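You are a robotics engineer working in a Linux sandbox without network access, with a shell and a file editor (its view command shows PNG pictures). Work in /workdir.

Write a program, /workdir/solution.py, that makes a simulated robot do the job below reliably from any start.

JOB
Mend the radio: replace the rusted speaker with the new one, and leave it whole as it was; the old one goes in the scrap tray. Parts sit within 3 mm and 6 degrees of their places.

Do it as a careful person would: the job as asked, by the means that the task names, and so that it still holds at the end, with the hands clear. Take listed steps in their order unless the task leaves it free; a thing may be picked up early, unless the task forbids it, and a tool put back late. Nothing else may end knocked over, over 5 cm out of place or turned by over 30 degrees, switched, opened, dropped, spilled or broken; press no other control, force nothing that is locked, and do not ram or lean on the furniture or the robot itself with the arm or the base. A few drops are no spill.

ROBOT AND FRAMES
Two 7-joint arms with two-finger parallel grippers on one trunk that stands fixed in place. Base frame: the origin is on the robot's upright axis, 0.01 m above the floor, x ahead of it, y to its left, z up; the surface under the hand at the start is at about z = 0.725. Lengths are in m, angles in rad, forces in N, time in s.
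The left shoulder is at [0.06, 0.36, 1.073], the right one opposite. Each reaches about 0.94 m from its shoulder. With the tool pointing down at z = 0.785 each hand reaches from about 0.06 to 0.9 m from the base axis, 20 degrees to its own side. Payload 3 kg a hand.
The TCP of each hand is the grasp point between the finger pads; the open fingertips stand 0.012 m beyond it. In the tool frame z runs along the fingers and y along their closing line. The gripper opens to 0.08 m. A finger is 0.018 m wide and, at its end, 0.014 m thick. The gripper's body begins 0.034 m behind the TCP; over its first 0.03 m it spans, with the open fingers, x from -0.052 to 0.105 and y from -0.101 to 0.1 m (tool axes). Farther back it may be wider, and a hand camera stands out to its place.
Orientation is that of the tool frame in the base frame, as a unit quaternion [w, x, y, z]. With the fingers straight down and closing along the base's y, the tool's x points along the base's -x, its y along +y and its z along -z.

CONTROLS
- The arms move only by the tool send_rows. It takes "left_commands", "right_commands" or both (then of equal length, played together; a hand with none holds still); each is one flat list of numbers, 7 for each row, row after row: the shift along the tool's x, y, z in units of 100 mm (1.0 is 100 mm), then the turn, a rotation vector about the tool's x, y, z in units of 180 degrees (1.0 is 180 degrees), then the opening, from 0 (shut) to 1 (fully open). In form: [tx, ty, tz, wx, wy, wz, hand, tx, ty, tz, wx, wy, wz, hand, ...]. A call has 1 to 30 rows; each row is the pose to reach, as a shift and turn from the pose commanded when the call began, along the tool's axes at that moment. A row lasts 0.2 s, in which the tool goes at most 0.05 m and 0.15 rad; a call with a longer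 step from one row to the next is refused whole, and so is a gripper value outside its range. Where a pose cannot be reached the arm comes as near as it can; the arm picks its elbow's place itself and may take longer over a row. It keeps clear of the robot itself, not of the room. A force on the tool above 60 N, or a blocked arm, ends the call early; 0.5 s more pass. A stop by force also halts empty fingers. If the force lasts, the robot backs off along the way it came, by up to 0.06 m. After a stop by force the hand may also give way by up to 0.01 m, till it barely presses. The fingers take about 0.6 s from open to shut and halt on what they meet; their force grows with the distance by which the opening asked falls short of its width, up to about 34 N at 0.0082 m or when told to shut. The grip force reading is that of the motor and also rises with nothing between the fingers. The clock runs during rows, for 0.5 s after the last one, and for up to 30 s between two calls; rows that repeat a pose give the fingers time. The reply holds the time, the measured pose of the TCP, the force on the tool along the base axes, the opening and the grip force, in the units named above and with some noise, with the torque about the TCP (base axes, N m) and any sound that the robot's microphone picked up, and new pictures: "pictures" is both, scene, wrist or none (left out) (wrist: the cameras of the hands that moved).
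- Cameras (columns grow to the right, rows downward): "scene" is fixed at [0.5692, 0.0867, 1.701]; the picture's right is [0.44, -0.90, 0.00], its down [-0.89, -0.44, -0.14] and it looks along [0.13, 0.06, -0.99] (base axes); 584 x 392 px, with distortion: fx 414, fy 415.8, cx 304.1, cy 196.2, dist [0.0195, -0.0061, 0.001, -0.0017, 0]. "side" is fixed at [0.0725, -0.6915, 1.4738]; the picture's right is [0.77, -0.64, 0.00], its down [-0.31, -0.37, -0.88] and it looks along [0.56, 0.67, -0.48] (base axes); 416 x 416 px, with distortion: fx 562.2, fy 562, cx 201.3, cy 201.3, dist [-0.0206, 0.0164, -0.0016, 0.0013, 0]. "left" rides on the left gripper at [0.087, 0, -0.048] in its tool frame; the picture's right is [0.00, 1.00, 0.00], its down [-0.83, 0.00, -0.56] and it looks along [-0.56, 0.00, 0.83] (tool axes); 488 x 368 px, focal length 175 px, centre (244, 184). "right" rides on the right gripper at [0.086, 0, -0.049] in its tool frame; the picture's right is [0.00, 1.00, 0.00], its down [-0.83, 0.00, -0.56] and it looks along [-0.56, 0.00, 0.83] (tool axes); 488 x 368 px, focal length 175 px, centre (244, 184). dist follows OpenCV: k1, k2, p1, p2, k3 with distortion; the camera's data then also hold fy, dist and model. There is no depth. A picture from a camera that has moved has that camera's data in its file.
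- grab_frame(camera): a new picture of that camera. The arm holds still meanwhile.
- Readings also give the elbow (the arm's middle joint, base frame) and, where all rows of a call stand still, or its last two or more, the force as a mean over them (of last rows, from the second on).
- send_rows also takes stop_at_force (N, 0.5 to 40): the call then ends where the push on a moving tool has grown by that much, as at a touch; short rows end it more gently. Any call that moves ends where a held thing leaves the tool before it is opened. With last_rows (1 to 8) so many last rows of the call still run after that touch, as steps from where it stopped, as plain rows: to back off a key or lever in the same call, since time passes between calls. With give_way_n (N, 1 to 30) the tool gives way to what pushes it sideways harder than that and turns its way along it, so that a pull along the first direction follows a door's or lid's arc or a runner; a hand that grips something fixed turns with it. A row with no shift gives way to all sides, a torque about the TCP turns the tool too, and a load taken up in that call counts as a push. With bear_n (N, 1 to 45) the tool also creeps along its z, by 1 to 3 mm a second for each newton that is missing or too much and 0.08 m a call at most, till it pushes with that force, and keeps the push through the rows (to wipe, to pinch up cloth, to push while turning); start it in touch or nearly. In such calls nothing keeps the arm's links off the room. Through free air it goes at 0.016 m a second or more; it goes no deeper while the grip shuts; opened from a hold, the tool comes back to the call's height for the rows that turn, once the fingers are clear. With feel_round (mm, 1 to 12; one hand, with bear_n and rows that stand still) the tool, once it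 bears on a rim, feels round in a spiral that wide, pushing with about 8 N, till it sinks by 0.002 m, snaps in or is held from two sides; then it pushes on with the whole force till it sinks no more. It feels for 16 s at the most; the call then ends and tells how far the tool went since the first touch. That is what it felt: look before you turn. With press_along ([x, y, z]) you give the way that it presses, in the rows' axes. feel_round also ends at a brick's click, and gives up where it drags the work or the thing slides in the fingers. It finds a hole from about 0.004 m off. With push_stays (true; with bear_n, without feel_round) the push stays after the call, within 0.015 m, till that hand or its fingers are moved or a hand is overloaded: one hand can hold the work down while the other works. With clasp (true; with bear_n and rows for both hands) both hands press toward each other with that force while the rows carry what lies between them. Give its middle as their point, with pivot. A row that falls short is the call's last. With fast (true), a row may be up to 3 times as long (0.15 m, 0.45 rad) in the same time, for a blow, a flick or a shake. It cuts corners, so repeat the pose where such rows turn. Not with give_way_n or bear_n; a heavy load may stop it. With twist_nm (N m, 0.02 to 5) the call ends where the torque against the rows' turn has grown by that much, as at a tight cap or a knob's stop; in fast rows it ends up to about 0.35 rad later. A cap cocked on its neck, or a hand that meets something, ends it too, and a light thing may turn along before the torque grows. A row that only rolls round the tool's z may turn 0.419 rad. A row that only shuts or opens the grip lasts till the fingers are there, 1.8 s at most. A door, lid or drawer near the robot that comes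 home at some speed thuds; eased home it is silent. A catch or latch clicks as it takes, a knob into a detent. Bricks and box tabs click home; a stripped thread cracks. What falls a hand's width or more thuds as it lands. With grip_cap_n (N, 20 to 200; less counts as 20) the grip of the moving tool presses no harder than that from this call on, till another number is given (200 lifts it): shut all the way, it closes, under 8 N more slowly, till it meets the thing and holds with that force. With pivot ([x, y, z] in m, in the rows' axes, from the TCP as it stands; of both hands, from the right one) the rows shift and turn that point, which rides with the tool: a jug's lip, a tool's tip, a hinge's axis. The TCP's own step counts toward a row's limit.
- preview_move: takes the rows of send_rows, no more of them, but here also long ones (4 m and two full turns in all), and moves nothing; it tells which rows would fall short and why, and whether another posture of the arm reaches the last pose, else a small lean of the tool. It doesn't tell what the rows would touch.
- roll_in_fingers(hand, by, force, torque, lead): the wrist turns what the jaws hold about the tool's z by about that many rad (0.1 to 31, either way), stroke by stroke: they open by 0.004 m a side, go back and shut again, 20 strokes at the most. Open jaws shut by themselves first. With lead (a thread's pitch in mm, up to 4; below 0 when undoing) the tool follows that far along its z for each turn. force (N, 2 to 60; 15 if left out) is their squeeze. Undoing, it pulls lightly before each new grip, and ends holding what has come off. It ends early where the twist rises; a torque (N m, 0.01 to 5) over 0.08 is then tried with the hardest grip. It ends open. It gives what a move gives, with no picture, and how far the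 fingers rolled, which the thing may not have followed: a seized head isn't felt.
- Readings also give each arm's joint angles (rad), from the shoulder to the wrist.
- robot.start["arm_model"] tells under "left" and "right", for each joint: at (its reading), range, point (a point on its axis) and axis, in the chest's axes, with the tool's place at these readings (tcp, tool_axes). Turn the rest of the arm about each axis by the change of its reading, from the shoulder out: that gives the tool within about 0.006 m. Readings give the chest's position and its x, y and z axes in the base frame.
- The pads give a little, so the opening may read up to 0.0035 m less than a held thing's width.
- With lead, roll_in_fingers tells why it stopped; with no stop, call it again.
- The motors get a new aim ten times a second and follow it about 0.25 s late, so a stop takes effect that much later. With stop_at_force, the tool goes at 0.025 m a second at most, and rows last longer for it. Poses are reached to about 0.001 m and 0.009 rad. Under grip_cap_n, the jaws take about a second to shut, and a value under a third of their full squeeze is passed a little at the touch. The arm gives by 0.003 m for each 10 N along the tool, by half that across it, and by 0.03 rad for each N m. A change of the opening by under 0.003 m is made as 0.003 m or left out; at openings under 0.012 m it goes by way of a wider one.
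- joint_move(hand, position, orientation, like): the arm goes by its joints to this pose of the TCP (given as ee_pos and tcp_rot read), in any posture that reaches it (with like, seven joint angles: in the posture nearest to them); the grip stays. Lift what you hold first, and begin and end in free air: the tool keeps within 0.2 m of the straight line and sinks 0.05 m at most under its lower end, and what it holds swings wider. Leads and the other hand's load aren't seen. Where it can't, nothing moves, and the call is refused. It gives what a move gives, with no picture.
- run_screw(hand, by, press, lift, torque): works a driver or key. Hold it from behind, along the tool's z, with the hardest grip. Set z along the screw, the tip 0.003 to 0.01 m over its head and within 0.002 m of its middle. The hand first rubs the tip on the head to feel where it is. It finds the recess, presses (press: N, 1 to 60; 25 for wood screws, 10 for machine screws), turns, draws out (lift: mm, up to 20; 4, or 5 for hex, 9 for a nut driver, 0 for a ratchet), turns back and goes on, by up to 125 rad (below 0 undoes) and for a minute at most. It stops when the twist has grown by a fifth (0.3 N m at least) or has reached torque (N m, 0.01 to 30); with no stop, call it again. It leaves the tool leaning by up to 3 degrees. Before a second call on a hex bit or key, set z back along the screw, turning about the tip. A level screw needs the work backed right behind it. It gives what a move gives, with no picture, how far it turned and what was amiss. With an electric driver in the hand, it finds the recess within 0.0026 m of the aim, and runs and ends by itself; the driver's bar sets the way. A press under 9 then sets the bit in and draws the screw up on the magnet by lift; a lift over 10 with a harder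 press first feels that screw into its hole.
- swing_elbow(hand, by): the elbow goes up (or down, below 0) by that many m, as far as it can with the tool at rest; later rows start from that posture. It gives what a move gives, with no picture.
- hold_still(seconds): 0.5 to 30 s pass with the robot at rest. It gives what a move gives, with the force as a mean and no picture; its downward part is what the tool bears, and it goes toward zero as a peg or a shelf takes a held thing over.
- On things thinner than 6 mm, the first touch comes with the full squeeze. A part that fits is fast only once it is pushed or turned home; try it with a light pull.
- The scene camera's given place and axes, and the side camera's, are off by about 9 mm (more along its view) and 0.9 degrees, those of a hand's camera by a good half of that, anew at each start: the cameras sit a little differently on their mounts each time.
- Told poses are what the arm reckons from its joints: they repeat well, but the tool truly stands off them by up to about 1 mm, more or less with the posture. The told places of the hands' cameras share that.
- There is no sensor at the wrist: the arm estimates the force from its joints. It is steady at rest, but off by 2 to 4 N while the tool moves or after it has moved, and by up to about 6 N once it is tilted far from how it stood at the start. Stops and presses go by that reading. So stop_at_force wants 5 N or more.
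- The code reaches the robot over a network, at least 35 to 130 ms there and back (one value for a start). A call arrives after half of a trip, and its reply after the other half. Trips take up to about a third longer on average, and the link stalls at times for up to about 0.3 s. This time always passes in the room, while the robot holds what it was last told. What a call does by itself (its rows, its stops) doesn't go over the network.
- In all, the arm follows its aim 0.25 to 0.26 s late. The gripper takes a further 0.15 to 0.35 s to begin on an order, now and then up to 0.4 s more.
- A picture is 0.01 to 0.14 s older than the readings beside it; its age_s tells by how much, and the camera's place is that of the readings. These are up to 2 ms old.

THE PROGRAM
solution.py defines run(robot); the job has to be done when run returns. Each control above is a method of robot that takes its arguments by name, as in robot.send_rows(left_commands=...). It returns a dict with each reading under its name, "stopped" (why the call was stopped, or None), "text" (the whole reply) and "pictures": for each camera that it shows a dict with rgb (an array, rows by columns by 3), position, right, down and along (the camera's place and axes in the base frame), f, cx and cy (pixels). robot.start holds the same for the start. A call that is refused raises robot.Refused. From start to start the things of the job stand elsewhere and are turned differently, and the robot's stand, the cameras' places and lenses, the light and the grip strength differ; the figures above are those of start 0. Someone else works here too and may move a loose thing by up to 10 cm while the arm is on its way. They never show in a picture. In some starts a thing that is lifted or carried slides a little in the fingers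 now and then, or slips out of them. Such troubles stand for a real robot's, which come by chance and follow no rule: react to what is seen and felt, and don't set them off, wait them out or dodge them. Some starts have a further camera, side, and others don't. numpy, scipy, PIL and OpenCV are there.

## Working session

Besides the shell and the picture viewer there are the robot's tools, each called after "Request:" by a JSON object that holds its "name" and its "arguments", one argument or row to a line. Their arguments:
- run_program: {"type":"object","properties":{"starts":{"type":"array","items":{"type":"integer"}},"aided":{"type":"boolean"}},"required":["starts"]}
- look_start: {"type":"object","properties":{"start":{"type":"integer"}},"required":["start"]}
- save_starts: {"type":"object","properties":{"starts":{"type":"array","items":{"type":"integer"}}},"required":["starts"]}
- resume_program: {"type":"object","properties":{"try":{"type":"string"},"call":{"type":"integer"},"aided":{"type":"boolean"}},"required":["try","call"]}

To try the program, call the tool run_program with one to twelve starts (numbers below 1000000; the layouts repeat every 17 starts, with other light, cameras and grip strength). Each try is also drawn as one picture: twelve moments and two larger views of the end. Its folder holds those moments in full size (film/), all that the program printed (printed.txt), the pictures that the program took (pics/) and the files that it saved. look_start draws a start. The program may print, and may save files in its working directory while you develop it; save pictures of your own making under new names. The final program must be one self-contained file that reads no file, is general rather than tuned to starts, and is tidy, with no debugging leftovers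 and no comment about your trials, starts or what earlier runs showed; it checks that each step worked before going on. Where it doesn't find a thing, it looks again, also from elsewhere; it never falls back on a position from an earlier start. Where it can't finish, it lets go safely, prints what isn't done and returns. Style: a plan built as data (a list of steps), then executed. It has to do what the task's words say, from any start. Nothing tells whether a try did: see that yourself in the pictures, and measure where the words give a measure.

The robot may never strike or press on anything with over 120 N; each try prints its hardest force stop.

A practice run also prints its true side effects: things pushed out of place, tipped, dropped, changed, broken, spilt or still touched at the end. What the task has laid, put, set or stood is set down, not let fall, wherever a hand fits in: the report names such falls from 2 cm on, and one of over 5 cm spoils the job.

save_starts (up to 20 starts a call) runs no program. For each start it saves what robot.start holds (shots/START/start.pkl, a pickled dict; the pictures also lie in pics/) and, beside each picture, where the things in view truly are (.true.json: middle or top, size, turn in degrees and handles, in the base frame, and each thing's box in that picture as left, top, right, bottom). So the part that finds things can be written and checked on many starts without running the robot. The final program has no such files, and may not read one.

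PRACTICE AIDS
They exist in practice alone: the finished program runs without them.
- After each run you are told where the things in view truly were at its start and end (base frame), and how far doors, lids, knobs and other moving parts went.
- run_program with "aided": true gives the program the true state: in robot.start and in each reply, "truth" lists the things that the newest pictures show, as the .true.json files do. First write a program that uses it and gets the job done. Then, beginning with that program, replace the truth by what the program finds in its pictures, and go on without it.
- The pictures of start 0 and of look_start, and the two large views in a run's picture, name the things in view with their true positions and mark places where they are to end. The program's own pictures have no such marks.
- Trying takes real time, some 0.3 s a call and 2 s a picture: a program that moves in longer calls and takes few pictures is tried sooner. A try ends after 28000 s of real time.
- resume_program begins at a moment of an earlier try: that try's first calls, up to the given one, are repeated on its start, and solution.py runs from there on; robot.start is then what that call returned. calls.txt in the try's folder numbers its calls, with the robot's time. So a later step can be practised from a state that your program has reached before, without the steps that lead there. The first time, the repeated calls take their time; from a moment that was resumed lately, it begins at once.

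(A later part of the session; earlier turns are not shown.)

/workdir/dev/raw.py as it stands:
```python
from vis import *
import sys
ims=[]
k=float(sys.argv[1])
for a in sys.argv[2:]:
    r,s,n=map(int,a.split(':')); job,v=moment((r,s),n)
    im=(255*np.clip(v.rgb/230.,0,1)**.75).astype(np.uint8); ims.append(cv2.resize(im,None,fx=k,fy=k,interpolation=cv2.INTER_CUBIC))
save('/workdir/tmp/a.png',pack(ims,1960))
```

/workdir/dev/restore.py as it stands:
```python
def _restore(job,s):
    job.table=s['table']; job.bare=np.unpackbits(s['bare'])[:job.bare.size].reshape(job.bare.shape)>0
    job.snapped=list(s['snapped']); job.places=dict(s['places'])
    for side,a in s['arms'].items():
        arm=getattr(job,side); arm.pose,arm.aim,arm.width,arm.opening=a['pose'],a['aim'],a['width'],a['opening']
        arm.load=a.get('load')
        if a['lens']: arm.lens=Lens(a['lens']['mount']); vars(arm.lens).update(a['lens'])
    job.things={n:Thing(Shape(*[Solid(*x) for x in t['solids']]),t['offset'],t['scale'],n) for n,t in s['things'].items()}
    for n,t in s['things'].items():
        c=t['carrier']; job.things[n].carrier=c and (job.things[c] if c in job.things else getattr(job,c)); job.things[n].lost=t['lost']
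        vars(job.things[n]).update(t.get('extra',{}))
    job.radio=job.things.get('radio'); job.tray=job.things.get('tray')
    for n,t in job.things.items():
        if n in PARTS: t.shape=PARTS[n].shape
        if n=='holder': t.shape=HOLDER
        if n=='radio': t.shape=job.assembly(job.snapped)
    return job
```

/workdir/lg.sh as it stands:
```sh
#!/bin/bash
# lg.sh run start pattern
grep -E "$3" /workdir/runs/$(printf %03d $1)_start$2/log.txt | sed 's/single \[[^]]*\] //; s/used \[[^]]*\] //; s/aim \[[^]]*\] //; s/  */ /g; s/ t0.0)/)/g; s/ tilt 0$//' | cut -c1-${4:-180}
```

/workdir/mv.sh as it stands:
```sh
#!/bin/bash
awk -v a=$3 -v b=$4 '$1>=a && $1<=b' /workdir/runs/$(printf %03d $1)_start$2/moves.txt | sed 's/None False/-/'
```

```bash
cd /workdir && ./lg.sh 37 117 'INJECT|!!|lie |PINCH|LAID|STEP' 170 | awk '$1>=200' | sed -n 1,60p
```

```text
 209 == STEP take out board t=367 real 331 cpu 19
 223 == STEP take out ring t=393 real 354 cpu 21
 232 INJECT ring travel 2 12
 233 !! take out ring: the load slipped in the left hand
 240 lie v49 ring True c0.92 e0.96 g0.31 tilt 180 at [-68. -19. 5.] alt c0.25 t2 TRUE d[-0.3 -0.2 -0.4] yaw+0.0 tilt 180
 240 !! DRAG ring
 250 lie v52 ring True c0.92 e0.96 g0.30 tilt 180 at [-68. -20. 5.] alt c0.30 t0 TRUE d[-0.3 0.8 -0.3] yaw+0.0 tilt 180
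 250 !! DRAG ring
 260 lie v55 ring True c0.91 e0.95 g0.32 tilt 180 at [-68. -20. 5.] alt c0.38 t0 TRUE d[-0.4 0.7 -0.1] yaw+0.0 tilt 180
 260 !! DRAG ring
 270 lie v58 ring True c0.94 e0.97 g0.31 tilt 180 at [-68. -20. 5.] alt c0.33 t0 TRUE d[-0.2 0.6 -0.1] yaw+0.0 tilt 180
 271 PINCH left ring cost 62 (628.8 72.4 754.4 y46.4 t12.0) w38.6 o43.6 d5.1
 275 INJECT ring lift 7 10
 276 !! take out ring: the load slipped in the left hand
 283 lie v61 ring True c0.90 e0.94 g0.31 tilt 180 at [-63. -21. 4.] alt c0.30 t0 TRUE d[-0.6 0.5 -0.6] yaw+0.0 tilt 180
 283 !! DRAG ring
 293 lie v64 ring True c0.98 e0.98 g0.31 tilt 180 at [-63. -22. 5.] alt c0.34 t0 
 293 !! DRAG ring
 303 lie v67 ring True c0.90 e0.94 g0.31 tilt 180 at [-64. -22. 5.] alt c0.32 t0 TRUE d[-0.5 0.5 0. ] yaw+0.0 tilt 180
 303 !! DRAG ring
 313 lie v70 ring True c0.97 e0.98 g0.32 tilt 180 at [-65. -21. 5.] alt c0.34 t0 
 313 !! DRAG ring
 317 !! take out ring: no hand can get at the ring
 325 lie v73 ring True c0.92 e0.96 g0.31 tilt 180 at [-66. -21. 5.] alt c0.34 t0 TRUE d[-0.2 0.1 -0. ] yaw+0.0 tilt 180
 325 !! DRAG ring
 335 lie v76 ring True c0.93 e0.96 g0.32 tilt 180 at [-66. -21. 5.] alt c0.34 t0 
 335 !! DRAG ring
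 345 lie v79 ring True c0.97 e0.98 g0.31 tilt 180 at [-66. -21. 5.] alt c0.35 t0 TRUE d[ 0.3 0.1 -0.2] yaw+0.0 tilt 180
 345 !! DRAG ring
 355 lie v82 ring True c0.91 e0.94 g0.32 tilt 180 at [-66. -21. 5.] alt c0.34 t0 TRUE d[ 0.1 0.3 -0.3] yaw+0.0 tilt 180
 355 !! DRAG ring
 359 !! take out ring: no hand can get at the ring
 366 lie v85 ring True c0.94 e0.97 g0.30 tilt 180 at [-67. -21. 5.] alt c0.35 t0 TRUE d[-0.1 0.2 0. ] yaw+0.0 tilt 180
 366 !! DRAG ring
 376 lie v88 ring True c0.96 e0.99 g0.29 tilt 180 at [-67. -21. 5.] alt c0.30 t0 
 376 !! DRAG ring
 386 lie v91 ring True c0.92 e0.95 g0.31 tilt 180 at [-67. -21. 5.] alt c0.35 t0 
 386 !! DRAG ring
 396 lie v94 ring True c0.93 e0.97 g0.30 tilt 180 at [-67. -21. 5.] alt c0.33 t0 TRUE d[ 0.4 0.6 -0.3] yaw+0.0 tilt 180
 396 !! DRAG ring
 400 !! take out ring: no hand can get at the ring
 407 lie v97 ring True c0.87 e0.95 g0.28 tilt 180 at [-67. -21. 5.] alt c0.32 t0 
 407 !! DRAG ring
 417 lie v100 ring True c0.90 e0.94 g0.32 tilt 180 at [-67. -21. 5.] alt c0.34 t0 
 419 PINCH right ring cost 65 (629.0 71.6 754.3 y45.9 t12.0) w38.6 o43.6 d4.3
 425 !! HANDOVER ring
 430 PINCH left ring cost 8 (699.9 109.8 925.5 y90.0 t90.0) w28.5 o42.5 d6.7
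 436 !! take out ring: the fingers missed the ring
 438 !! HANDOVER ring
 440 PINCH left ring cost 8 (699.9 109.8 925.5 y90.0 t90.0) w28.5 o42.5 d6.7
 448 !! take out ring: the load slipped in the left hand
 455 lie v103 ring True c1.00 e0.94 g0.31 tilt 0 at [-82. 76. 3.] alt c0.60 t166 TRUE d[-0. 0.5 -1.7] yaw+0.0
 455 == STEP scrap old speaker t=990 real 861 cpu 164
 460 !! still v105 old speaker False e0.38 c0.38 TRUE d[-0.5 1. -0.3] yaw+0.0
 475 == STEP put in new speaker t=1028 real 886 cpu 165
 492 == STEP put in ring t=1051 real 903 cpu 167
 527 == STEP put in board t=1098 real 942 cpu 169
 537 INJECT board travel 2 4
 538 !! put in board: the load slipped in the left hand
 545 lie v125 board True c0.33 e0.68 g0.28 tilt 180 at [-1. 1. 32.] alt c0.27 t0 TRUE d[-1.5 2.3 10.4] yaw+0.3
```

```bash
cd /workdir && ./lg.sh 37 123 'INJECT|!!|lie |PINCH|LAID|STEP|track.*False' 170 | awk '$1>=140' | sed -n 1,70p
```

```text
 143 lie v37 battery True c0.89 e0.89 g0.55 tilt 0 at [ -47. -118. 8.] alt c0.80 t180 TRUE d[ 0.3 -0.2 -0.1] yaw+0.1
 143 == STEP take out chassis t=257 real 234 cpu 29
 162 !! take out chassis: commands must be a list of 7 to 210 entries
 164 INJECT chassis travel 3 4
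 165 !! take out chassis: the load slipped in the left hand
 172 track v40 radio False (685.0 115.1 742.7 y-6.3) joint [0. 0. 0.] e0.00 c0.15 e0.00 c0.16 TRUE d[-0.4 -0.2 0.5] yaw-0.3
 172 lie v41 chassis True c0.76 e0.97 g0.42 tilt 0 at [-50. 450. 11.] alt c0.48 t180 TRUE d[-0.2 -0.3 1.2] yaw-0.2
 172 == STEP take out can t=318 real 291 cpu 34
 185 == STEP take out board t=341 real 309 cpu 35
 198 == STEP take out ring t=363 real 328 cpu 35
 207 INJECT ring lift 2 10
 208 !! take out ring: the load slipped in the left hand
 215 lie v52 ring True c0.87 e0.94 g0.20 tilt 0 at [ 2. -32. 12.] alt c0.36 t180 TRUE d[0.5 0.5 0.6] yaw+0.0
 224 INJECT ring travel 20 29
 225 !! take out ring: the load slipped in the left hand
 232 lie v57 ring True c1.02 e0.98 g0.29 tilt 0 at [108. 303. 5.] alt c0.63 t180 TRUE d[-0.1 0. 0.6] yaw+0.0
 232 == STEP scrap old speaker t=423 real 384 cpu 49
 241 INJECT old speaker lift 1 11
 242 !! scrap old speaker: the load slipped in the left hand
 249 lie v62 old speaker True c0.63 e0.83 g0.35 tilt 0 at [ 2. -31. 9.] alt c0.47 t180 TRUE d[-0.3 0.6 0. ] yaw+0.0
 264 INJECT old speaker travel 2 4
 265 !! scrap old speaker: the load slipped in the left hand
 272 lie v68 old speaker False c0.19 e0.55 g0.28 tilt 0 at [ 13. 290. 11.] alt c0.06 t180 TRUE d[0.6 0.4 0.4] yaw+0.0
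 288 lie v76 old speaker True c0.28 e0.61 g0.29 tilt 0 at [ 12. 290. 11.] alt c0.12 t180 TRUE d[0.4 0.3 0.6] yaw+0.0
 289 PINCH left old speaker cost 5 (729.4 400.3 771.9 y-43.0) w22.3 o36.3 d7.9
 295 !! scrap old speaker: the fingers missed the old speaker
 298 !! UNWIND left [-1.063, 0.316, 0.887] [-0.812, 0.25, 0.62]
 304 lie v79 old speaker True c0.36 e0.71 g0.24 tilt 0 at [ 7. 260. 11.] alt c0.19 t180 TRUE d[-0.3 0.2 0.6] yaw+0.0
 304 == STEP put in new speaker t=546 real 477 cpu 64
 326 INJECT new speaker travel 12 29
 327 !! put in new speaker: the load slipped in the left hand
 334 lie v87 new speaker True c0.83 e0.96 g0.39 tilt 0 at [115. 138. 15.] alt c0.67 t180 TRUE d[ 0.5 -0. 0.7] yaw+0.0
 335 PINCH left new speaker cost 5 (814.5 240.0 776.0 y-108.0) w22.3 o36.3 d7.9
 340 INJECT new speaker travel 2 23
 341 !! put in new speaker: the load slipped in the left hand
 348 lie v90 new speaker True c0.80 e0.95 g0.37 tilt 0 at [113. 166. 21.] alt c0.73 t180 TRUE d[-0.1 -0.1 0.8] yaw+0.0
 349 PINCH left new speaker cost 6 (813.9 265.5 782.1 y6.5) w22.3 o36.3 d7.9
 381 == STEP put in ring t=681 real 575 cpu 74
 401 == STEP put in board t=709 real 598 cpu 75
 410 INJECT board travel 20 21
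 411 !! put in board: the load slipped in the left hand
 418 lie v104 board True c0.56 e0.80 g0.29 tilt 0 at [-3. 0. 23.] alt c0.38 t180 TRUE d[-0.6 -0.3 0.5] yaw-0.1
 419 PINCH left board cost 5 (684.4 114.7 782.9 y-6.1) w28.9 o42.9 d8.1
 424 INJECT board travel 8 21
 425 !! put in board: the load slipped in the left hand
 432 lie v107 board True c0.82 e0.91 g0.33 tilt 0 at [ 0. -67. 44.] alt c0.54 t180 TRUE d[ 0.2 0.5 -0.1] yaw-0.2
 438 lie v110 board True c0.92 e0.93 g0.39 tilt 0 at [ 0. -67. 44.] alt c0.69 t180 TRUE d[-0. 0.6 -0.2] yaw-0.1
 439 PINCH left board cost 9 (682.8 55.7 805.5 y83.9 t24.0) w22.6 o36.6 d7.6
 465 == STEP put in can t=841 real 714 cpu 99
 473 INJECT can lift 2 4
 474 !! put in can: the load slipped in the left hand
 481 lie v120 can True c0.74 e0.90 g0.41 tilt 14 at [-69. 34. 7.] alt c0.37 t180 TRUE d[1.1 0.4 1.4] yaw+0.5
 482 PINCH left can cost 7 (621.3 155.2 767.9 y4.5 t7.0) w34.2 o48.2 d7.2
 508 == STEP put in chassis t=914 real 770 cpu 104
 531 == STEP put in battery t=961 real 805 cpu 106
 540 INJECT battery travel 3 9
 543 track v132 radio False (683.6 115.1 742.7 y-6.8) joint [ 0. 0. -0.] e0.26 c0.31 e0.12 c0.33 TRUE d[ -5.4 -21.2 0.5] yaw-1.8
 543 !! put in battery: the radio is not where it was
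 548 !! put in battery: the battery came to rest too high
 555 lie v136 radio True c0.54 e0.75 g0.28 tilt 0 at [ 2. 76. 29.] alt c-0.06 t5 TRUE d[ 0.7 0.3 -0.1] yaw+0.2
 561 lie v139 battery True c0.70 e0.76 g0.51 tilt 0 at [ -44. -254. 8.] alt c0.64 t180 TRUE d[ 0.7 0.5 -0.3] yaw+0.1
 578 !! lower_into battery False touch at [-0.19 -0.35 16.34 -0.12 -0.24 -0.25]
 584 !! lower_into battery False touch at [-0.15 0.2 16.31 0.38 0.03 -0.01]
 604 !! lower_into battery False touch at [-0.33 -0.53 16.43 0.18 0.03 0.02]
 610 !! lower_into battery False touch at [-0.1 0.62 16.37 -0.01 0.05 -0.04]
 632 !! lower_into battery False touch at [ 0.39 -1.18 16.28 -0.14 0.08 0.12]
 639 !! lower_into battery False touch at [ 1.34 -0.23 16.52 -0.02 -0.06 -0.17]
 639 !! put in battery: the battery does not go in
 660 !! lower_into battery False touch at [-0.25 -0.24 16.67 0.29 -0.39 0.3 ]
 666 !! lower_into battery False touch at [ 0.34 1.6 16.19 0.29 0.18 0.07]
```

```bash
cd /workdir && ./lg.sh 37 123 '.' 200 | awk '$1>=531 && $1<=580'; ./mv.sh 37 123 536 552; cd dev && python3 raw.py 2 37:123:131 37:123:132 37:123:133 37:123:135 37:117:48 37:117:124
```

```text
 531 == STEP put in battery t=961 real 805 cpu 106
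 533 track v130 battery True (625.4 5.0 742.7 y-8.2) joint [-0.08 1.23 -0.28] e0.12 c0.49 e0.74 c0.81 TRUE d[0.4 1. 0.5] yaw-0.2
 535 settle left 0 [-0.35 -0.45 -0.65 0.16 -0.01 -0.01] spare 133
 536 still v131 battery True e0.68 c0.37 TRUE d[0.4 1. 0.5] yaw-0.2
 538 grasp battery left (0, 5, 58, -90, 0) dw -1.0 off [-0.1 -0.08 -0.06]
 540 INJECT battery travel 3 9
 543 held v132 battery wide [-8.71 10.69 19.86] SLID e0.03 c0.43 e0.27 c0.59 TRUE d[ 2.6 11.3 8.6] yaw+2.2 tilt 41
 543 track v132 radio False (683.6 115.1 742.7 y-6.8) joint [ 0. 0. -0.] e0.26 c0.31 e0.12 c0.33 TRUE d[ -5.4 -21.2 0.5] yaw-1.8
 543 !! put in battery: the radio is not where it was
 545 let_go battery (628.4 -96.6 742.7 y-5.9) held at [ 0.03 -0.13 12.36 -0.3 -0.17 -0.23] push -0.3
 548 still v133 battery True e0.49 c0.66 TRUE d[ 3.4 16.4 0.5] yaw+1.1
 548 !! put in battery: the battery came to rest too high
 555 lie v136 radio True c0.54 e0.75 g0.28 tilt 0 at [ 2. 76. 29.] alt c-0.06 t5 TRUE d[ 0.7 0.3 -0.1] yaw+0.2
 555 found radio (691.6 136.5 742.0 y-4.8) TRUE d[ 0.7 0.3 -0.1] yaw+0.2
 555 rests radio True False
 555 rests radio True False
 561 track v138 radio True (692.1 136.7 742.7 y-5.1) joint [ 0.56 0.3 -0.29] e0.44 c0.20 e0.78 c0.27 TRUE d[1.6 0.6 0.5] yaw-0.1
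 561 lie v139 battery True c0.70 e0.76 g0.51 tilt 0 at [ -44. -254. 8.] alt c0.64 t180 TRUE d[ 0.7 0.5 -0.3] yaw+0.1
 561 found battery (625.7 -112.5 741.9 y-6.9) TRUE d[ 0.7 0.5 -0.3] yaw+0.1
 561 rests battery True False
 561 rests battery True False
 563 track v140 battery True (625.9 -111.6 742.7 y-7.1) joint [ 0.11 0.91 -0.21] e0.54 c0.89 e0.77 c0.91 TRUE d[0.9 1.4 0.5] yaw-0.1
 565 settle left 0 [-0.51 0.19 -0.05 0.09 0.08 -0.15] spare 64
 566 still v141 battery True e0.72 c0.88 TRUE d[0.9 1.4 0.5] yaw-0.1
 568 grasp battery left (0, 5, 58, -90, 0) dw -1.0 off [0.04 0.53 0.14]
 571 held v142 battery wide [-1.54 0.08 -0.35] e0.77 c0.91 e0.78 c0.91 TRUE d[-0.4 1.3 -0.2] yaw+0.1
 571 track v142 radio True (691.7 137.2 742.7 y-4.7) joint [-0.48 0.44 0.4 ] e0.72 c0.54 e0.72 c0.55 TRUE d[0.7 1.1 0.5] yaw+0.3
 576 settle left 3 [ 0.1 0.18 0.65 0.24 0.12 -0.25] spare 128
 578 !! lower_into battery False touch at [-0.19 -0.35 16.34 -0.12 -0.24 -0.25]
 580 held v143 battery wide [-1.45 0.11 -0.14] e0.79 c0.90 e0.78 c0.91 TRUE d[0.5 1.1 0.1] yaw-0.4
 580 track v143 radio True (691.4 135.7 742.7 y-4.9) joint [-0.16 -1.49 -0.21] e0.09 c0.45 e0.85 c0.55 TRUE d[ 0.7 -0.4 0.5] yaw+0.1
537 left rise 6 7 False aim (625.5 5.1 760.6 y-98.2 t0.1) pose (625.5 5.0 760.8 y-98.1 t0.2) F 1 -2 3.8 w 73.4 j 0.1 0.9 0.5
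538 left open_to 2 - aim (625.5 5.1 760.7 y-98.1 t0.1) pose (625.5 5.1 760.7 y-98.1 t0.2) F 2 -2 3.5 w 57.7 j 0.1 0.9 0.5
539 left rise 12 - aim (625.5 5.0 811.3 y-98.1 t0.1) pose (625.3 4.9 810.8 y-98.1 t0.2) F 0 1 -2.6 w 57.7 j 0.1 0.8 0.5
541 left travel 2 - aim (681.3 90.4 829.4 y-96.8 t0.2) pose (681.3 90.4 829.4 y-96.8 t0.2) F 1 -1 -1.0 w 58.0 j -0.0 0.8 0.5
542 left travel 2 - aim (680.6 90.7 829.3 y-96.8 t0.1) pose (680.3 91.0 829.0 y-96.8 t0.4) F 1 -1 -0.9 w 58.0 j -0.0 0.8 0.5
544 left travel 15 - aim (629.0 -84.0 783.8 y-96.0 t19.9) pose (628.4 -83.8 783.7 y-96.2 t19.9) F 2 1 -1.8 w 57.7 j 0.1 1.0 0.6
545 left rise 6 7 True aim (629.0 -84.0 780.1 y-96.0 t19.9) pose (629.6 -84.7 780.1 y-96.2 t20.1) F 2 1 -0.3 w 57.7 j 0.1 1.0 0.6
546 left open_to 2 - aim (628.8 -84.1 780.1 y-95.9 t19.9) pose (628.6 -84.3 780.1 y-95.7 t20.1) F 3 -0 1.1 w 73.7 j 0.1 1.0 0.6
547 left advance 6 - aim (630.3 -68.8 822.4 y-95.9 t20.0) pose (630.0 -68.8 822.3 y-95.7 t20.1) F 2 1 0.3 w 73.7 j 0.0 0.9 0.7
549 left rise 5 - aim (630.3 -68.8 862.8 y-95.8 t20.0) pose (630.4 -68.7 863.1 y-95.7 t20.1) F 1 -1 -0.1 w 73.7 j -0.0 0.9 0.7
550 left travel 10 - aim (686.9 171.2 864.8 y-55.1 t6.0) pose (687.0 171.1 864.9 y-55.2 t6.1) F 2 -0 0.5 w 79.8 j -0.0 0.7 0.4
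552 left travel 11 - aim (717.5 168.8 860.6 y-0.0 t24.1) pose (718.0 168.8 860.3 y-0.1 t24.2) F 1 0 0.3 w 79.8 j 0.1 1.0 0.2
```

View /workdir/tmp/a.png

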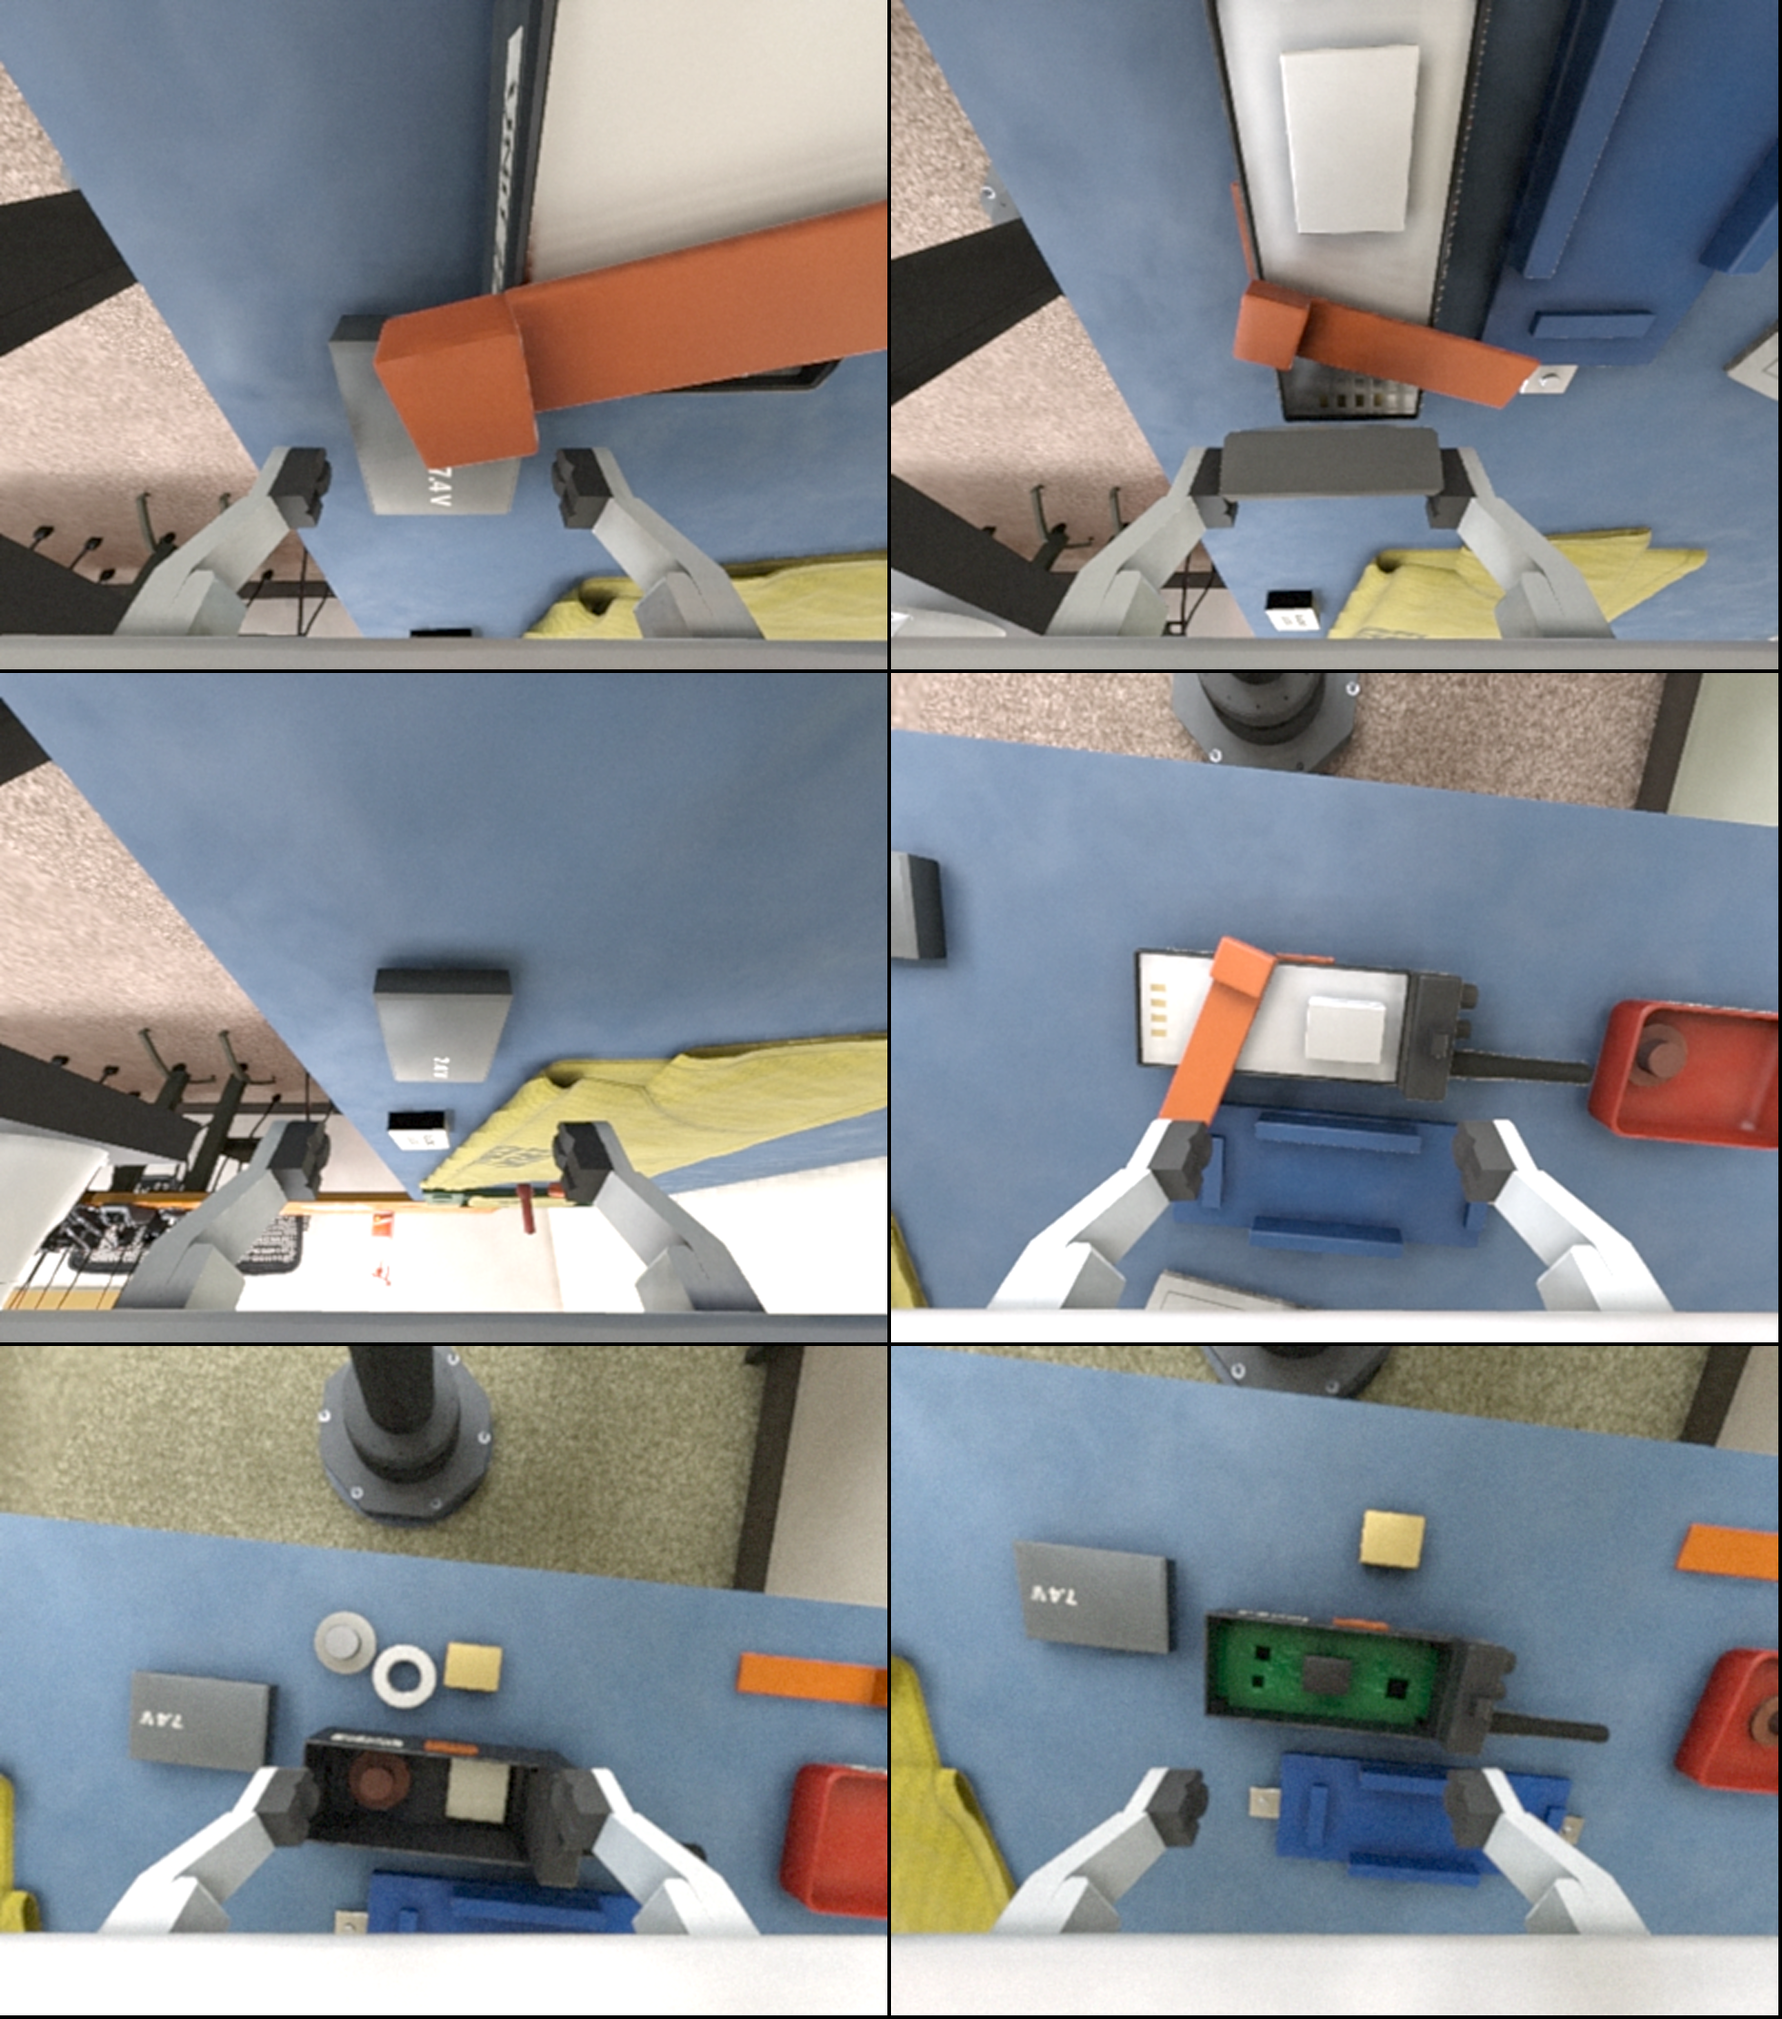

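```bash
cd /workdir && ./lg.sh 37 123 'clip|chassis' 160 | awk '$1<=531' | grep -v settle | tail -32; ./mv.sh 37 123 508 532 | cut -c1-150;  cd dev && python3 raw.py 1 37:123:126 37:123:127 37:123:128 37:123:129 37:123:130 37:123:40
```

```text
 83 == STEP take out clip t=140 real 122 cpu 21
 94 grasp clip left (46, 1, 26.2, -90, 34) dw -0.4 off [-0.27 0.22 -0.17]
 102 POP clip -1.9
 103 INJECT clip travel 13 20
 104 !! take out clip: the load slipped in the left hand
 111 lie v33 clip True c0.61 e0.94 g0.26 tilt 0 at [-76. 273. 9.] alt c0.22 t180 TRUE d[-0.4 -0.2 0.3] yaw+0.5 tilt 2
 111 found clip (638.6 390.8 745.4 y-7.5) TRUE d[-0.4 -0.2 0.3] yaw+0.5 tilt 2
 111 rests clip True False
 111 rests clip True False
 143 == STEP take out chassis t=257 real 234 cpu 29
 154 grasp chassis left (49, 7, 28, -90, 34) dw -0.5 off [ 0.53 -0.27 0.45]
 162 POP chassis -1.0
 162 !! take out chassis: commands must be a list of 7 to 210 entries
 164 INJECT chassis travel 3 4
 165 !! take out chassis: the load slipped in the left hand
 172 lie v41 chassis True c0.76 e0.97 g0.42 tilt 0 at [-50. 450. 11.] alt c0.48 t180 TRUE d[-0.2 -0.3 1.2] yaw-0.2
 172 found chassis (684.8 567.7 743.1 y-6.2) TRUE d[-0.2 -0.3 1.2] yaw-0.2
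 172 rests chassis True False
 172 rests chassis True False
 508 == STEP put in chassis t=914 real 770 cpu 104
 510 track v126 chassis True (682.4 575.6 742.7 y-10.9) joint [-3.23 7.56 -4.63] e0.84 c0.76 e0.84 c0.77 TRUE d[0.4 0.6 0.8] yaw+0.1
 513 still v127 chassis True e0.76 c0.77 TRUE d[0.4 0.6 0.8] yaw+0.1
 515 grasp chassis left (33, 7.2, 28, -90, 0) dw -0.5 off [ 0.09 -0.3 0.52]
 519 held v128 chassis wide [-0.89 1.82 6.36] e0.65 c0.70 e0.67 c0.89 TRUE d[-0.5 0.2 0.4] yaw+0.2
 522 lower_into chassis True touch at [-0.39 -0.65 1.16 -0.11 0.07 -0.12]
 522 let_go chassis (684.0 115.1 774.9 y-6.6) held at [-0.39 -0.65 1.16 -0.11 0.07 -0.12] push 2.9
 526 track v129 chassis True (684.3 115.0 774.9 y-6.6) joint [ 0.74 -0.04 0.13] e0.68 c0.75 e0.82 c0.78 TRUE d[ 0.3 1. -0. ] yaw+0.4
 530 bear_down left 10.2 ['chassis']
509 left travel 15 - aim (688.5 600.9 833.3 y-96.2 t0.0) pose (688.8 601.1 833.9 y-96.2 t0.1) F 1 0 2.1 w 42.9 j -0.8 0.8 0.5
511 left poise 1 - aim (688.6 608.2 833.5 y-100.9 t0.0) pose (688.4 607.9 834.0 y-100.9 t0.2) F 1 -2 0.6 w 42.9 j -0.8 0.8 0.5
512 left poise 11 9 False aim (688.8 608.3 779.2 y-100.9 t0.0) pose (689.1 608.3 779.9 y-100.9 t0.2) F 2 1 1.2 w 42.9 j -0.8 0.9 0.4
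514 left rise 6 7 False aim (688.9 608.3 763.3 y-100.9 t0.1) pose (689.0 608.2 763.5 y-100.9 t0.2) F 2 -0 1.5 w 42.9 j -0.8 0.9 0.4
515 left open_to 2 - aim (688.9 608.3 763.4 y-100.9 t0.1) pose (689.0 608.2 763.5 y-100.9 t0.2) F 2 -0 1.1 w 27.8 j -0.8 0.9 0.4
516 left rise 4 - aim (688.9 608.3 775.5 y-100.9 t0.1) pose (688.9 608.4 775.5 y-100.9 t0.2) F 0 -0 -2.4 w 27.8 j -0.8 0.9 0.4
517 left travel 30 - aim (688.2 152.0 835.0 y-97.4 t0.1) pose (688.0 152.3 834.5 y-97.5 t0.3) F 0 0 0.2 w 27.8 j -0.2 0.7 0.5
518 left travel 7 - aim (688.0 148.8 832.1 y-96.5 t0.1) pose (687.6 148.8 831.9 y-96.6 t0.3) F 0 -1 0.9 w 27.8 j -0.1 0.7 0.5
520 left lower_into 1 - aim (687.5 148.4 813.3 y-96.4 t0.2) pose (686.8 147.6 813.0 y-96.5 t0.5) F 2 -1 0.3 w 27.8 j -0.1 0.8 0.5
521 left lower_into 2 7 False aim (687.8 148.7 805.5 y-96.4 t0.0) pose (687.7 148.6 805.5 y-96.5 t0.1) F 2 -2 1.3 w 27.8 j -0.1 0.8 0.5
522 left lower_into 5 7 True aim (687.9 148.8 796.5 y-96.4 t0.0) pose (687.5 148.2 796.5 y-96.5 t0.1) F 1 -1 2.9 w 27.8 j -0.1 0.8 0.5
523 left open_to 2 - aim (687.7 148.6 796.5 y-96.4 t0.0) pose (687.5 148.2 796.4 y-96.5 t0.1) F 1 -1 2.2 w 43.8 j -0.1 0.8 0.5
524 left advance 6 - aim (687.5 148.6 841.4 y-96.4 t0.1) pose (686.9 148.6 841.2 y-96.5 t0.1) F 1 0 0.2 w 43.8 j -0.2 0.7 0.5
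525 left travel 15 - aim (715.9 116.7 838.8 y-6.5 t20.0) pose (716.2 117.4 839.0 y-6.4 t20.0) F 1 -1 0.7 w 79.8 j 0.2 1.0 0.3
527 left travel 15 - aim (684.3 115.0 830.8 y-96.6 t0.1) pose (684.4 115.0 830.5 y-96.6 t0.3) F 3 0 -0.1 w 0.0 j -0.1 0.8 0.5
528 left touch_down 7 9 False aim (684.3 115.0 798.8 y-96.6 t0.1) pose (684.2 115.0 798.7 y-96.6 t0.3) F 1 1 1.7 w 0.0 j -0.1 0.8 0.5
529 left rise 7 7 True aim (684.3 115.0 790.7 y-96.6 t0.1) pose (685.2 115.2 790.7 y-96.6 t0.3) F 1 2 2.5 w 0.0 j -0.1 0.8 0.5
530 left strain 4 - aim (684.5 115.3 785.7 y-96.6 t0.1) pose (684.8 115.5 789.5 y-96.6 t0.3) F -0 2 10.2 w 0.0 j -0.1 0.8 0.5
531 left rise 9 - aim (684.5 115.3 835.6 y-96.6 t0.1) pose (684.5 115.4 835.3 y-96.6 t0.3) F 0 -2 0.5 w 0.0 j -0.1 0.8 0.5
532 left travel 6 - aim (625.5 3.8 830.8 y-97.8 t0.0) pose (625.8 3.7 831.0 y-97.5 t0.2) F 0 0 1.0 w 73.4 j 0.1 0.8 0.5
```

View /workdir/tmp/a.png

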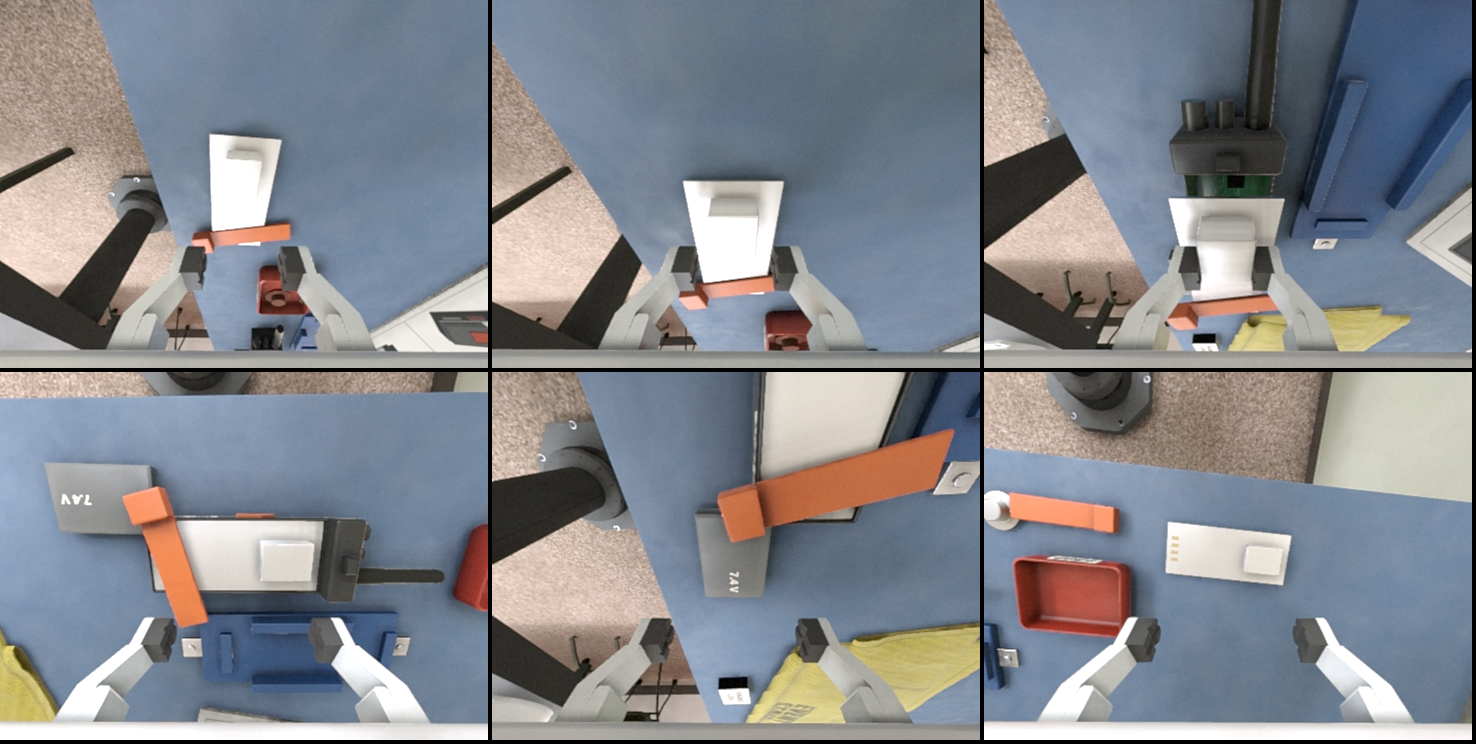

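```bash
cd /workdir && for d in runs/0*; do f=$d/log.txt; [ -f $f ] || continue; grep -q INJECT $f && continue; n=$(grep -c "== STEP" $f); s=$(grep -E '!!.*(slipped|left the tool|not where|is gone|fell)' $f | sed 's/ *[0-9]* *!! //' | cut -c1-60 | tr '\n' ';' | cut -c1-260); echo "$(basename $d) steps $n slid $(grep -c SLID $f) $s"; done | awk '$3>=15'
```

```text
023_start5 steps 15 slid 0 
024_start5 steps 21 slid 2 
026_start108 steps 17 slid 0 
026_start115 steps 21 slid 1 
028_start102 steps 21 slid 4 
028_start105 steps 21 slid 7 
029_start104 steps 21 slid 1 
029_start106 steps 21 slid 0 
029_start108 steps 21 slid 0 radio to holder: stopped in row 4 (left hand): the held thin;radio to holder: stopped in row 9 (left hand): the held thin;
029_start110 steps 21 slid 1 
029_start111 steps 20 slid 4 
031_start104 steps 21 slid 0 
031_start112 steps 21 slid 0 
035_start104 steps 21 slid 0 
035_start107 steps 21 slid 0 
035_start112 steps 21 slid 0 
035_start113 steps 21 slid 0 take out chassis: the load slipped out of the left hand;take out chassis: the load slipped out of the left hand;
```

```bash
cd /workdir && ls runs | tr '\n' ' '; for d in runs/0*; do f=$d/printed.txt; [ -f $f ] || continue; grep -qs INJECT $d/log.txt && continue; s=$(grep -hE '(slipped|left the tool|held thin)' $f | cut -c1-70 | tr '\n' ';' | cut -c1-260); [ -n "$s" ] && echo "$(basename $d) $s"; done; df -h /workdir | tail -1
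```

```text
002_start5 003_start5 004_start5 005_start5 006_start5 007_start5 008_start5 009_start5 010_start5 011_start5 012_start5 013_start5 014_start5 015_start5 016_start5 017_start5 018_start5 019_start5 020_start5 021_start5 023_start5 024_start0 024_start5 025_start0 025_start1 025_start12 025_start13 025_start2 025_start3 026_start102 026_start103 026_start104 026_start105 026_start106 026_start108 026_start114 026_start115 027_start5 028_start102 028_start105 028_start106 028_start114 029_start103 029_start104 029_start106 029_start108 029_start109 029_start110 029_start111 029_start114 030_start114 030_start120 030_start121 030_start128 030_start129 030_start134 031_start104 031_start107 031_start112 031_start113 032_start113 033_start104 033_start112 034_start113 035_start104 035_start107 035_start112 035_start113 036_start116 036_start117 036_start118 036_start119 037_start117 037_start118 037_start122 037_start123 026_start104 [90] take out clip: stopped in row 7 (left hand): the held thing left ;
029_start103 [107] take out battery: stopped in row 7 (right hand): the held thing ;
029_start108 [361] radio to holder: stopped in row 4 (left hand): the held thing le;[374] radio to holder: stopped in row 9 (left hand): the held thing le;
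029_start109 [252] put in ring: stopped in row 27 (left hand): the held thing left ;
029_start114 [41] make handy new speaker: stopped in row 4 (left hand): the held th;
030_start114 [47] radio to work place: stopped in row 6 (left hand): the held thing;
035_start113 [144] take out chassis: the load slipped out of the left hand;[158] take out chassis: the load slipped out of the left hand;
/dev/vda        252G  4.1G   78G   5% /
```

```bash
cd /workdir && ls dev; cat dev/t8.py; cat dev/vis.py; ls dev/x_*; cat dev/t6.sh
```

```text
check.py
d1.py
d2.py
d3.py
d4.py
dims.py
drift.py
drops.py
e1.py
e2.py
e3.py
e3a.py
e3b.py
e3c.py
e3d.py
e3e.py
e3f.py
e3g.py
e3h.py
ed.py
f1.py
f2.py
f3.py
f4.py
g1.py
g2.py
g3.py
g4.py
g5.py
g6.py
g7.py
g8.py
h1.py
h2.py
hist.py
lib.py
log.py
raw.py
restore.py
sink.py
sv.py
sv2.py
t6.py
t6.sh
t7.py
t8.py
tmpv.py
vis.py
x_cling.py
x_drop.py
x_noise.py
x_slip.py
from t6 import *
# run:start:lastview:name  -> search again offline
for a in sys.argv[1:]:
    r,s,n,name=a.split(':'); run=(int(r),int(s)); n=int(n); name=next(k for k in TN if k.startswith(name))
    job,_=moment(run,n); views=[moment(run,k)[1] for k in (n-2,n-1,n)]; thing=job.things[name]
    if name!='radio': job.radio.sightings=[]; job.track(job.radio,views[1])
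    v=views[1]; near=v.eye+180*v.camera[:3,2]; LI.clear(); ok=Search(job,thing,views).best_lie(near) is not None
    if not LI: print(a,'no places'); continue
    b=max(LI,key=lambda l:l.credit); t=true_of(v,name)
    print(a,ok,'c%.2f e%.2f g%.2f'%b[:3],'t%.0f'%tilt_of(b.pose),t and ('d%.1f'%norm((b.pose@thing.middle)[:3,3]-np.array(t['centre'])*1000),t['tilt']))
    tr=job.whole(thing).moved_to(b.pose); save('/workdir/tmp/a.png',pack([overlay(v,[(inv(v.camera)@tr.frame,outline(tr,v.eye,job.others(thing)+v.hands))],4,pad=25) for v in views],1900))
import sys; sys.path.insert(0,'/workdir')
from tools import *
for f in sorted(glob.glob('/workdir/src/[a-z]_*.py')): exec(compile(open(f).read(),f,'exec'))
exec(open('/workdir/dev/restore.py').read())
np.set_printoptions(precision=2,suppress=True,linewidth=190)
def overlay(view,items,k=3,crop=True,gamma=0.75,pad=12):
    """items: (to_camera, outline)"""
    im=(255*np.clip(view.rgb/230.,0,1)**gamma).astype(np.uint8); im=up(im,k); allp=[]
    for fr,e in items:
        if not len(e.points): continue
        px,n=view.trace(fr,e); gap,cl=view.nearest_edges(px,n,2); allp.append(px[view.inside(px)])
        for p,g,c,w in zip(px,gap,cl,e.weights):
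            col=(255,0,255) if c<0.3 else (0,255,0) if abs(g)<0.4 else (255,255,0) if abs(g)<0.9 else (255,0,0)
            q=((p+0.5)*k-0.5)*16
            if np.abs(q).max()<1e6: cv2.circle(im,(int(q[0]),int(q[1])),22 if w==1 else 14,col,-1,cv2.LINE_AA,4)
    if crop and allp and len(np.concatenate(allp)):
        a=np.concatenate(allp); lo=np.maximum(a.min(0)-pad,0)*k; hi=(a.max(0)+pad)*k
        im=im[int(lo[1]):int(hi[1]),int(lo[0]):int(hi[0])]
    return flip(im)
def show(view,things,k=3,**kw):
    return overlay(view,[(inv(view.camera)@t.frame,outline(t,view.eye,view.hands+[o for o in things if o is not t])) for t in things],k,**kw)
def pack(ims,W=1500):
    rows=[];cur=[];w=0
    for i in ims:
        if w+i.shape[1]>W and cur: rows.append(cur);cur=[];w=0
        cur.append(i);w+=i.shape[1]+4
    rows.append(cur)
    H=sum(max(i.shape[0] for i in r)+4 for r in rows); Wm=max(sum(i.shape[1]+4 for i in r) for r in rows)
    G=np.zeros((H,Wm,3),np.uint8);y=0
    for r in rows:
        x=0
        for i in r: G[y:y+i.shape[0],x:x+i.shape[1]]=i; x+=i.shape[1]+4
        y+=max(i.shape[0] for i in r)+4
    return G
class _Fake: start=start(0)
def moment(run,n):
    """job and view as they were at picture n of a run"""
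    d=pk(run,'v%03d'%n); job=_restore(Job(_Fake),d['state']); pic=dict(d['pic']); pic['rgb']=cv2.imdecode(pic['rgb'],1)
    arm=getattr(job,d['side']); view=View(pic,arm.lens); other=job.right if arm is job.left else job.left
    view.hands=arm.hand(view.tool)+other.hand(other.pose); view.width=arm.width; view.truth=d['truth']; view.arm=arm; view.n=n; view.call=d['call']
    return job,view
def nviews(run): return len(glob.glob(rundir(run)+'/v*.pkl'))
restore=_restore
dev/x_cling.py
dev/x_drop.py
dev/x_noise.py
dev/x_slip.py
cd /workdir/dev; rm -f ../tmp/bad_*; export OMP_NUM_THREADS=1 OPENBLAS_NUM_THREADS=1; (python3 t6.py 120 121 134 > ../tmp/o1 2>&1 & python3 t6.py 128 129 > ../tmp/o2 2>&1; wait); cat ../tmp/o1 ../tmp/o2 | sed 's/  */ /g; s/ top [0-9.]*//; s/ 0s / /'| grep -E "${1:-.}"
python3 -c "
from vis import *
f=sorted(glob.glob('/workdir/tmp/bad_*')); print([x[17:-4] for x in f]); cv2.imwrite('/workdir/tmp/a.png',pack([cv2.imread(x) for x in f],1900))"
```

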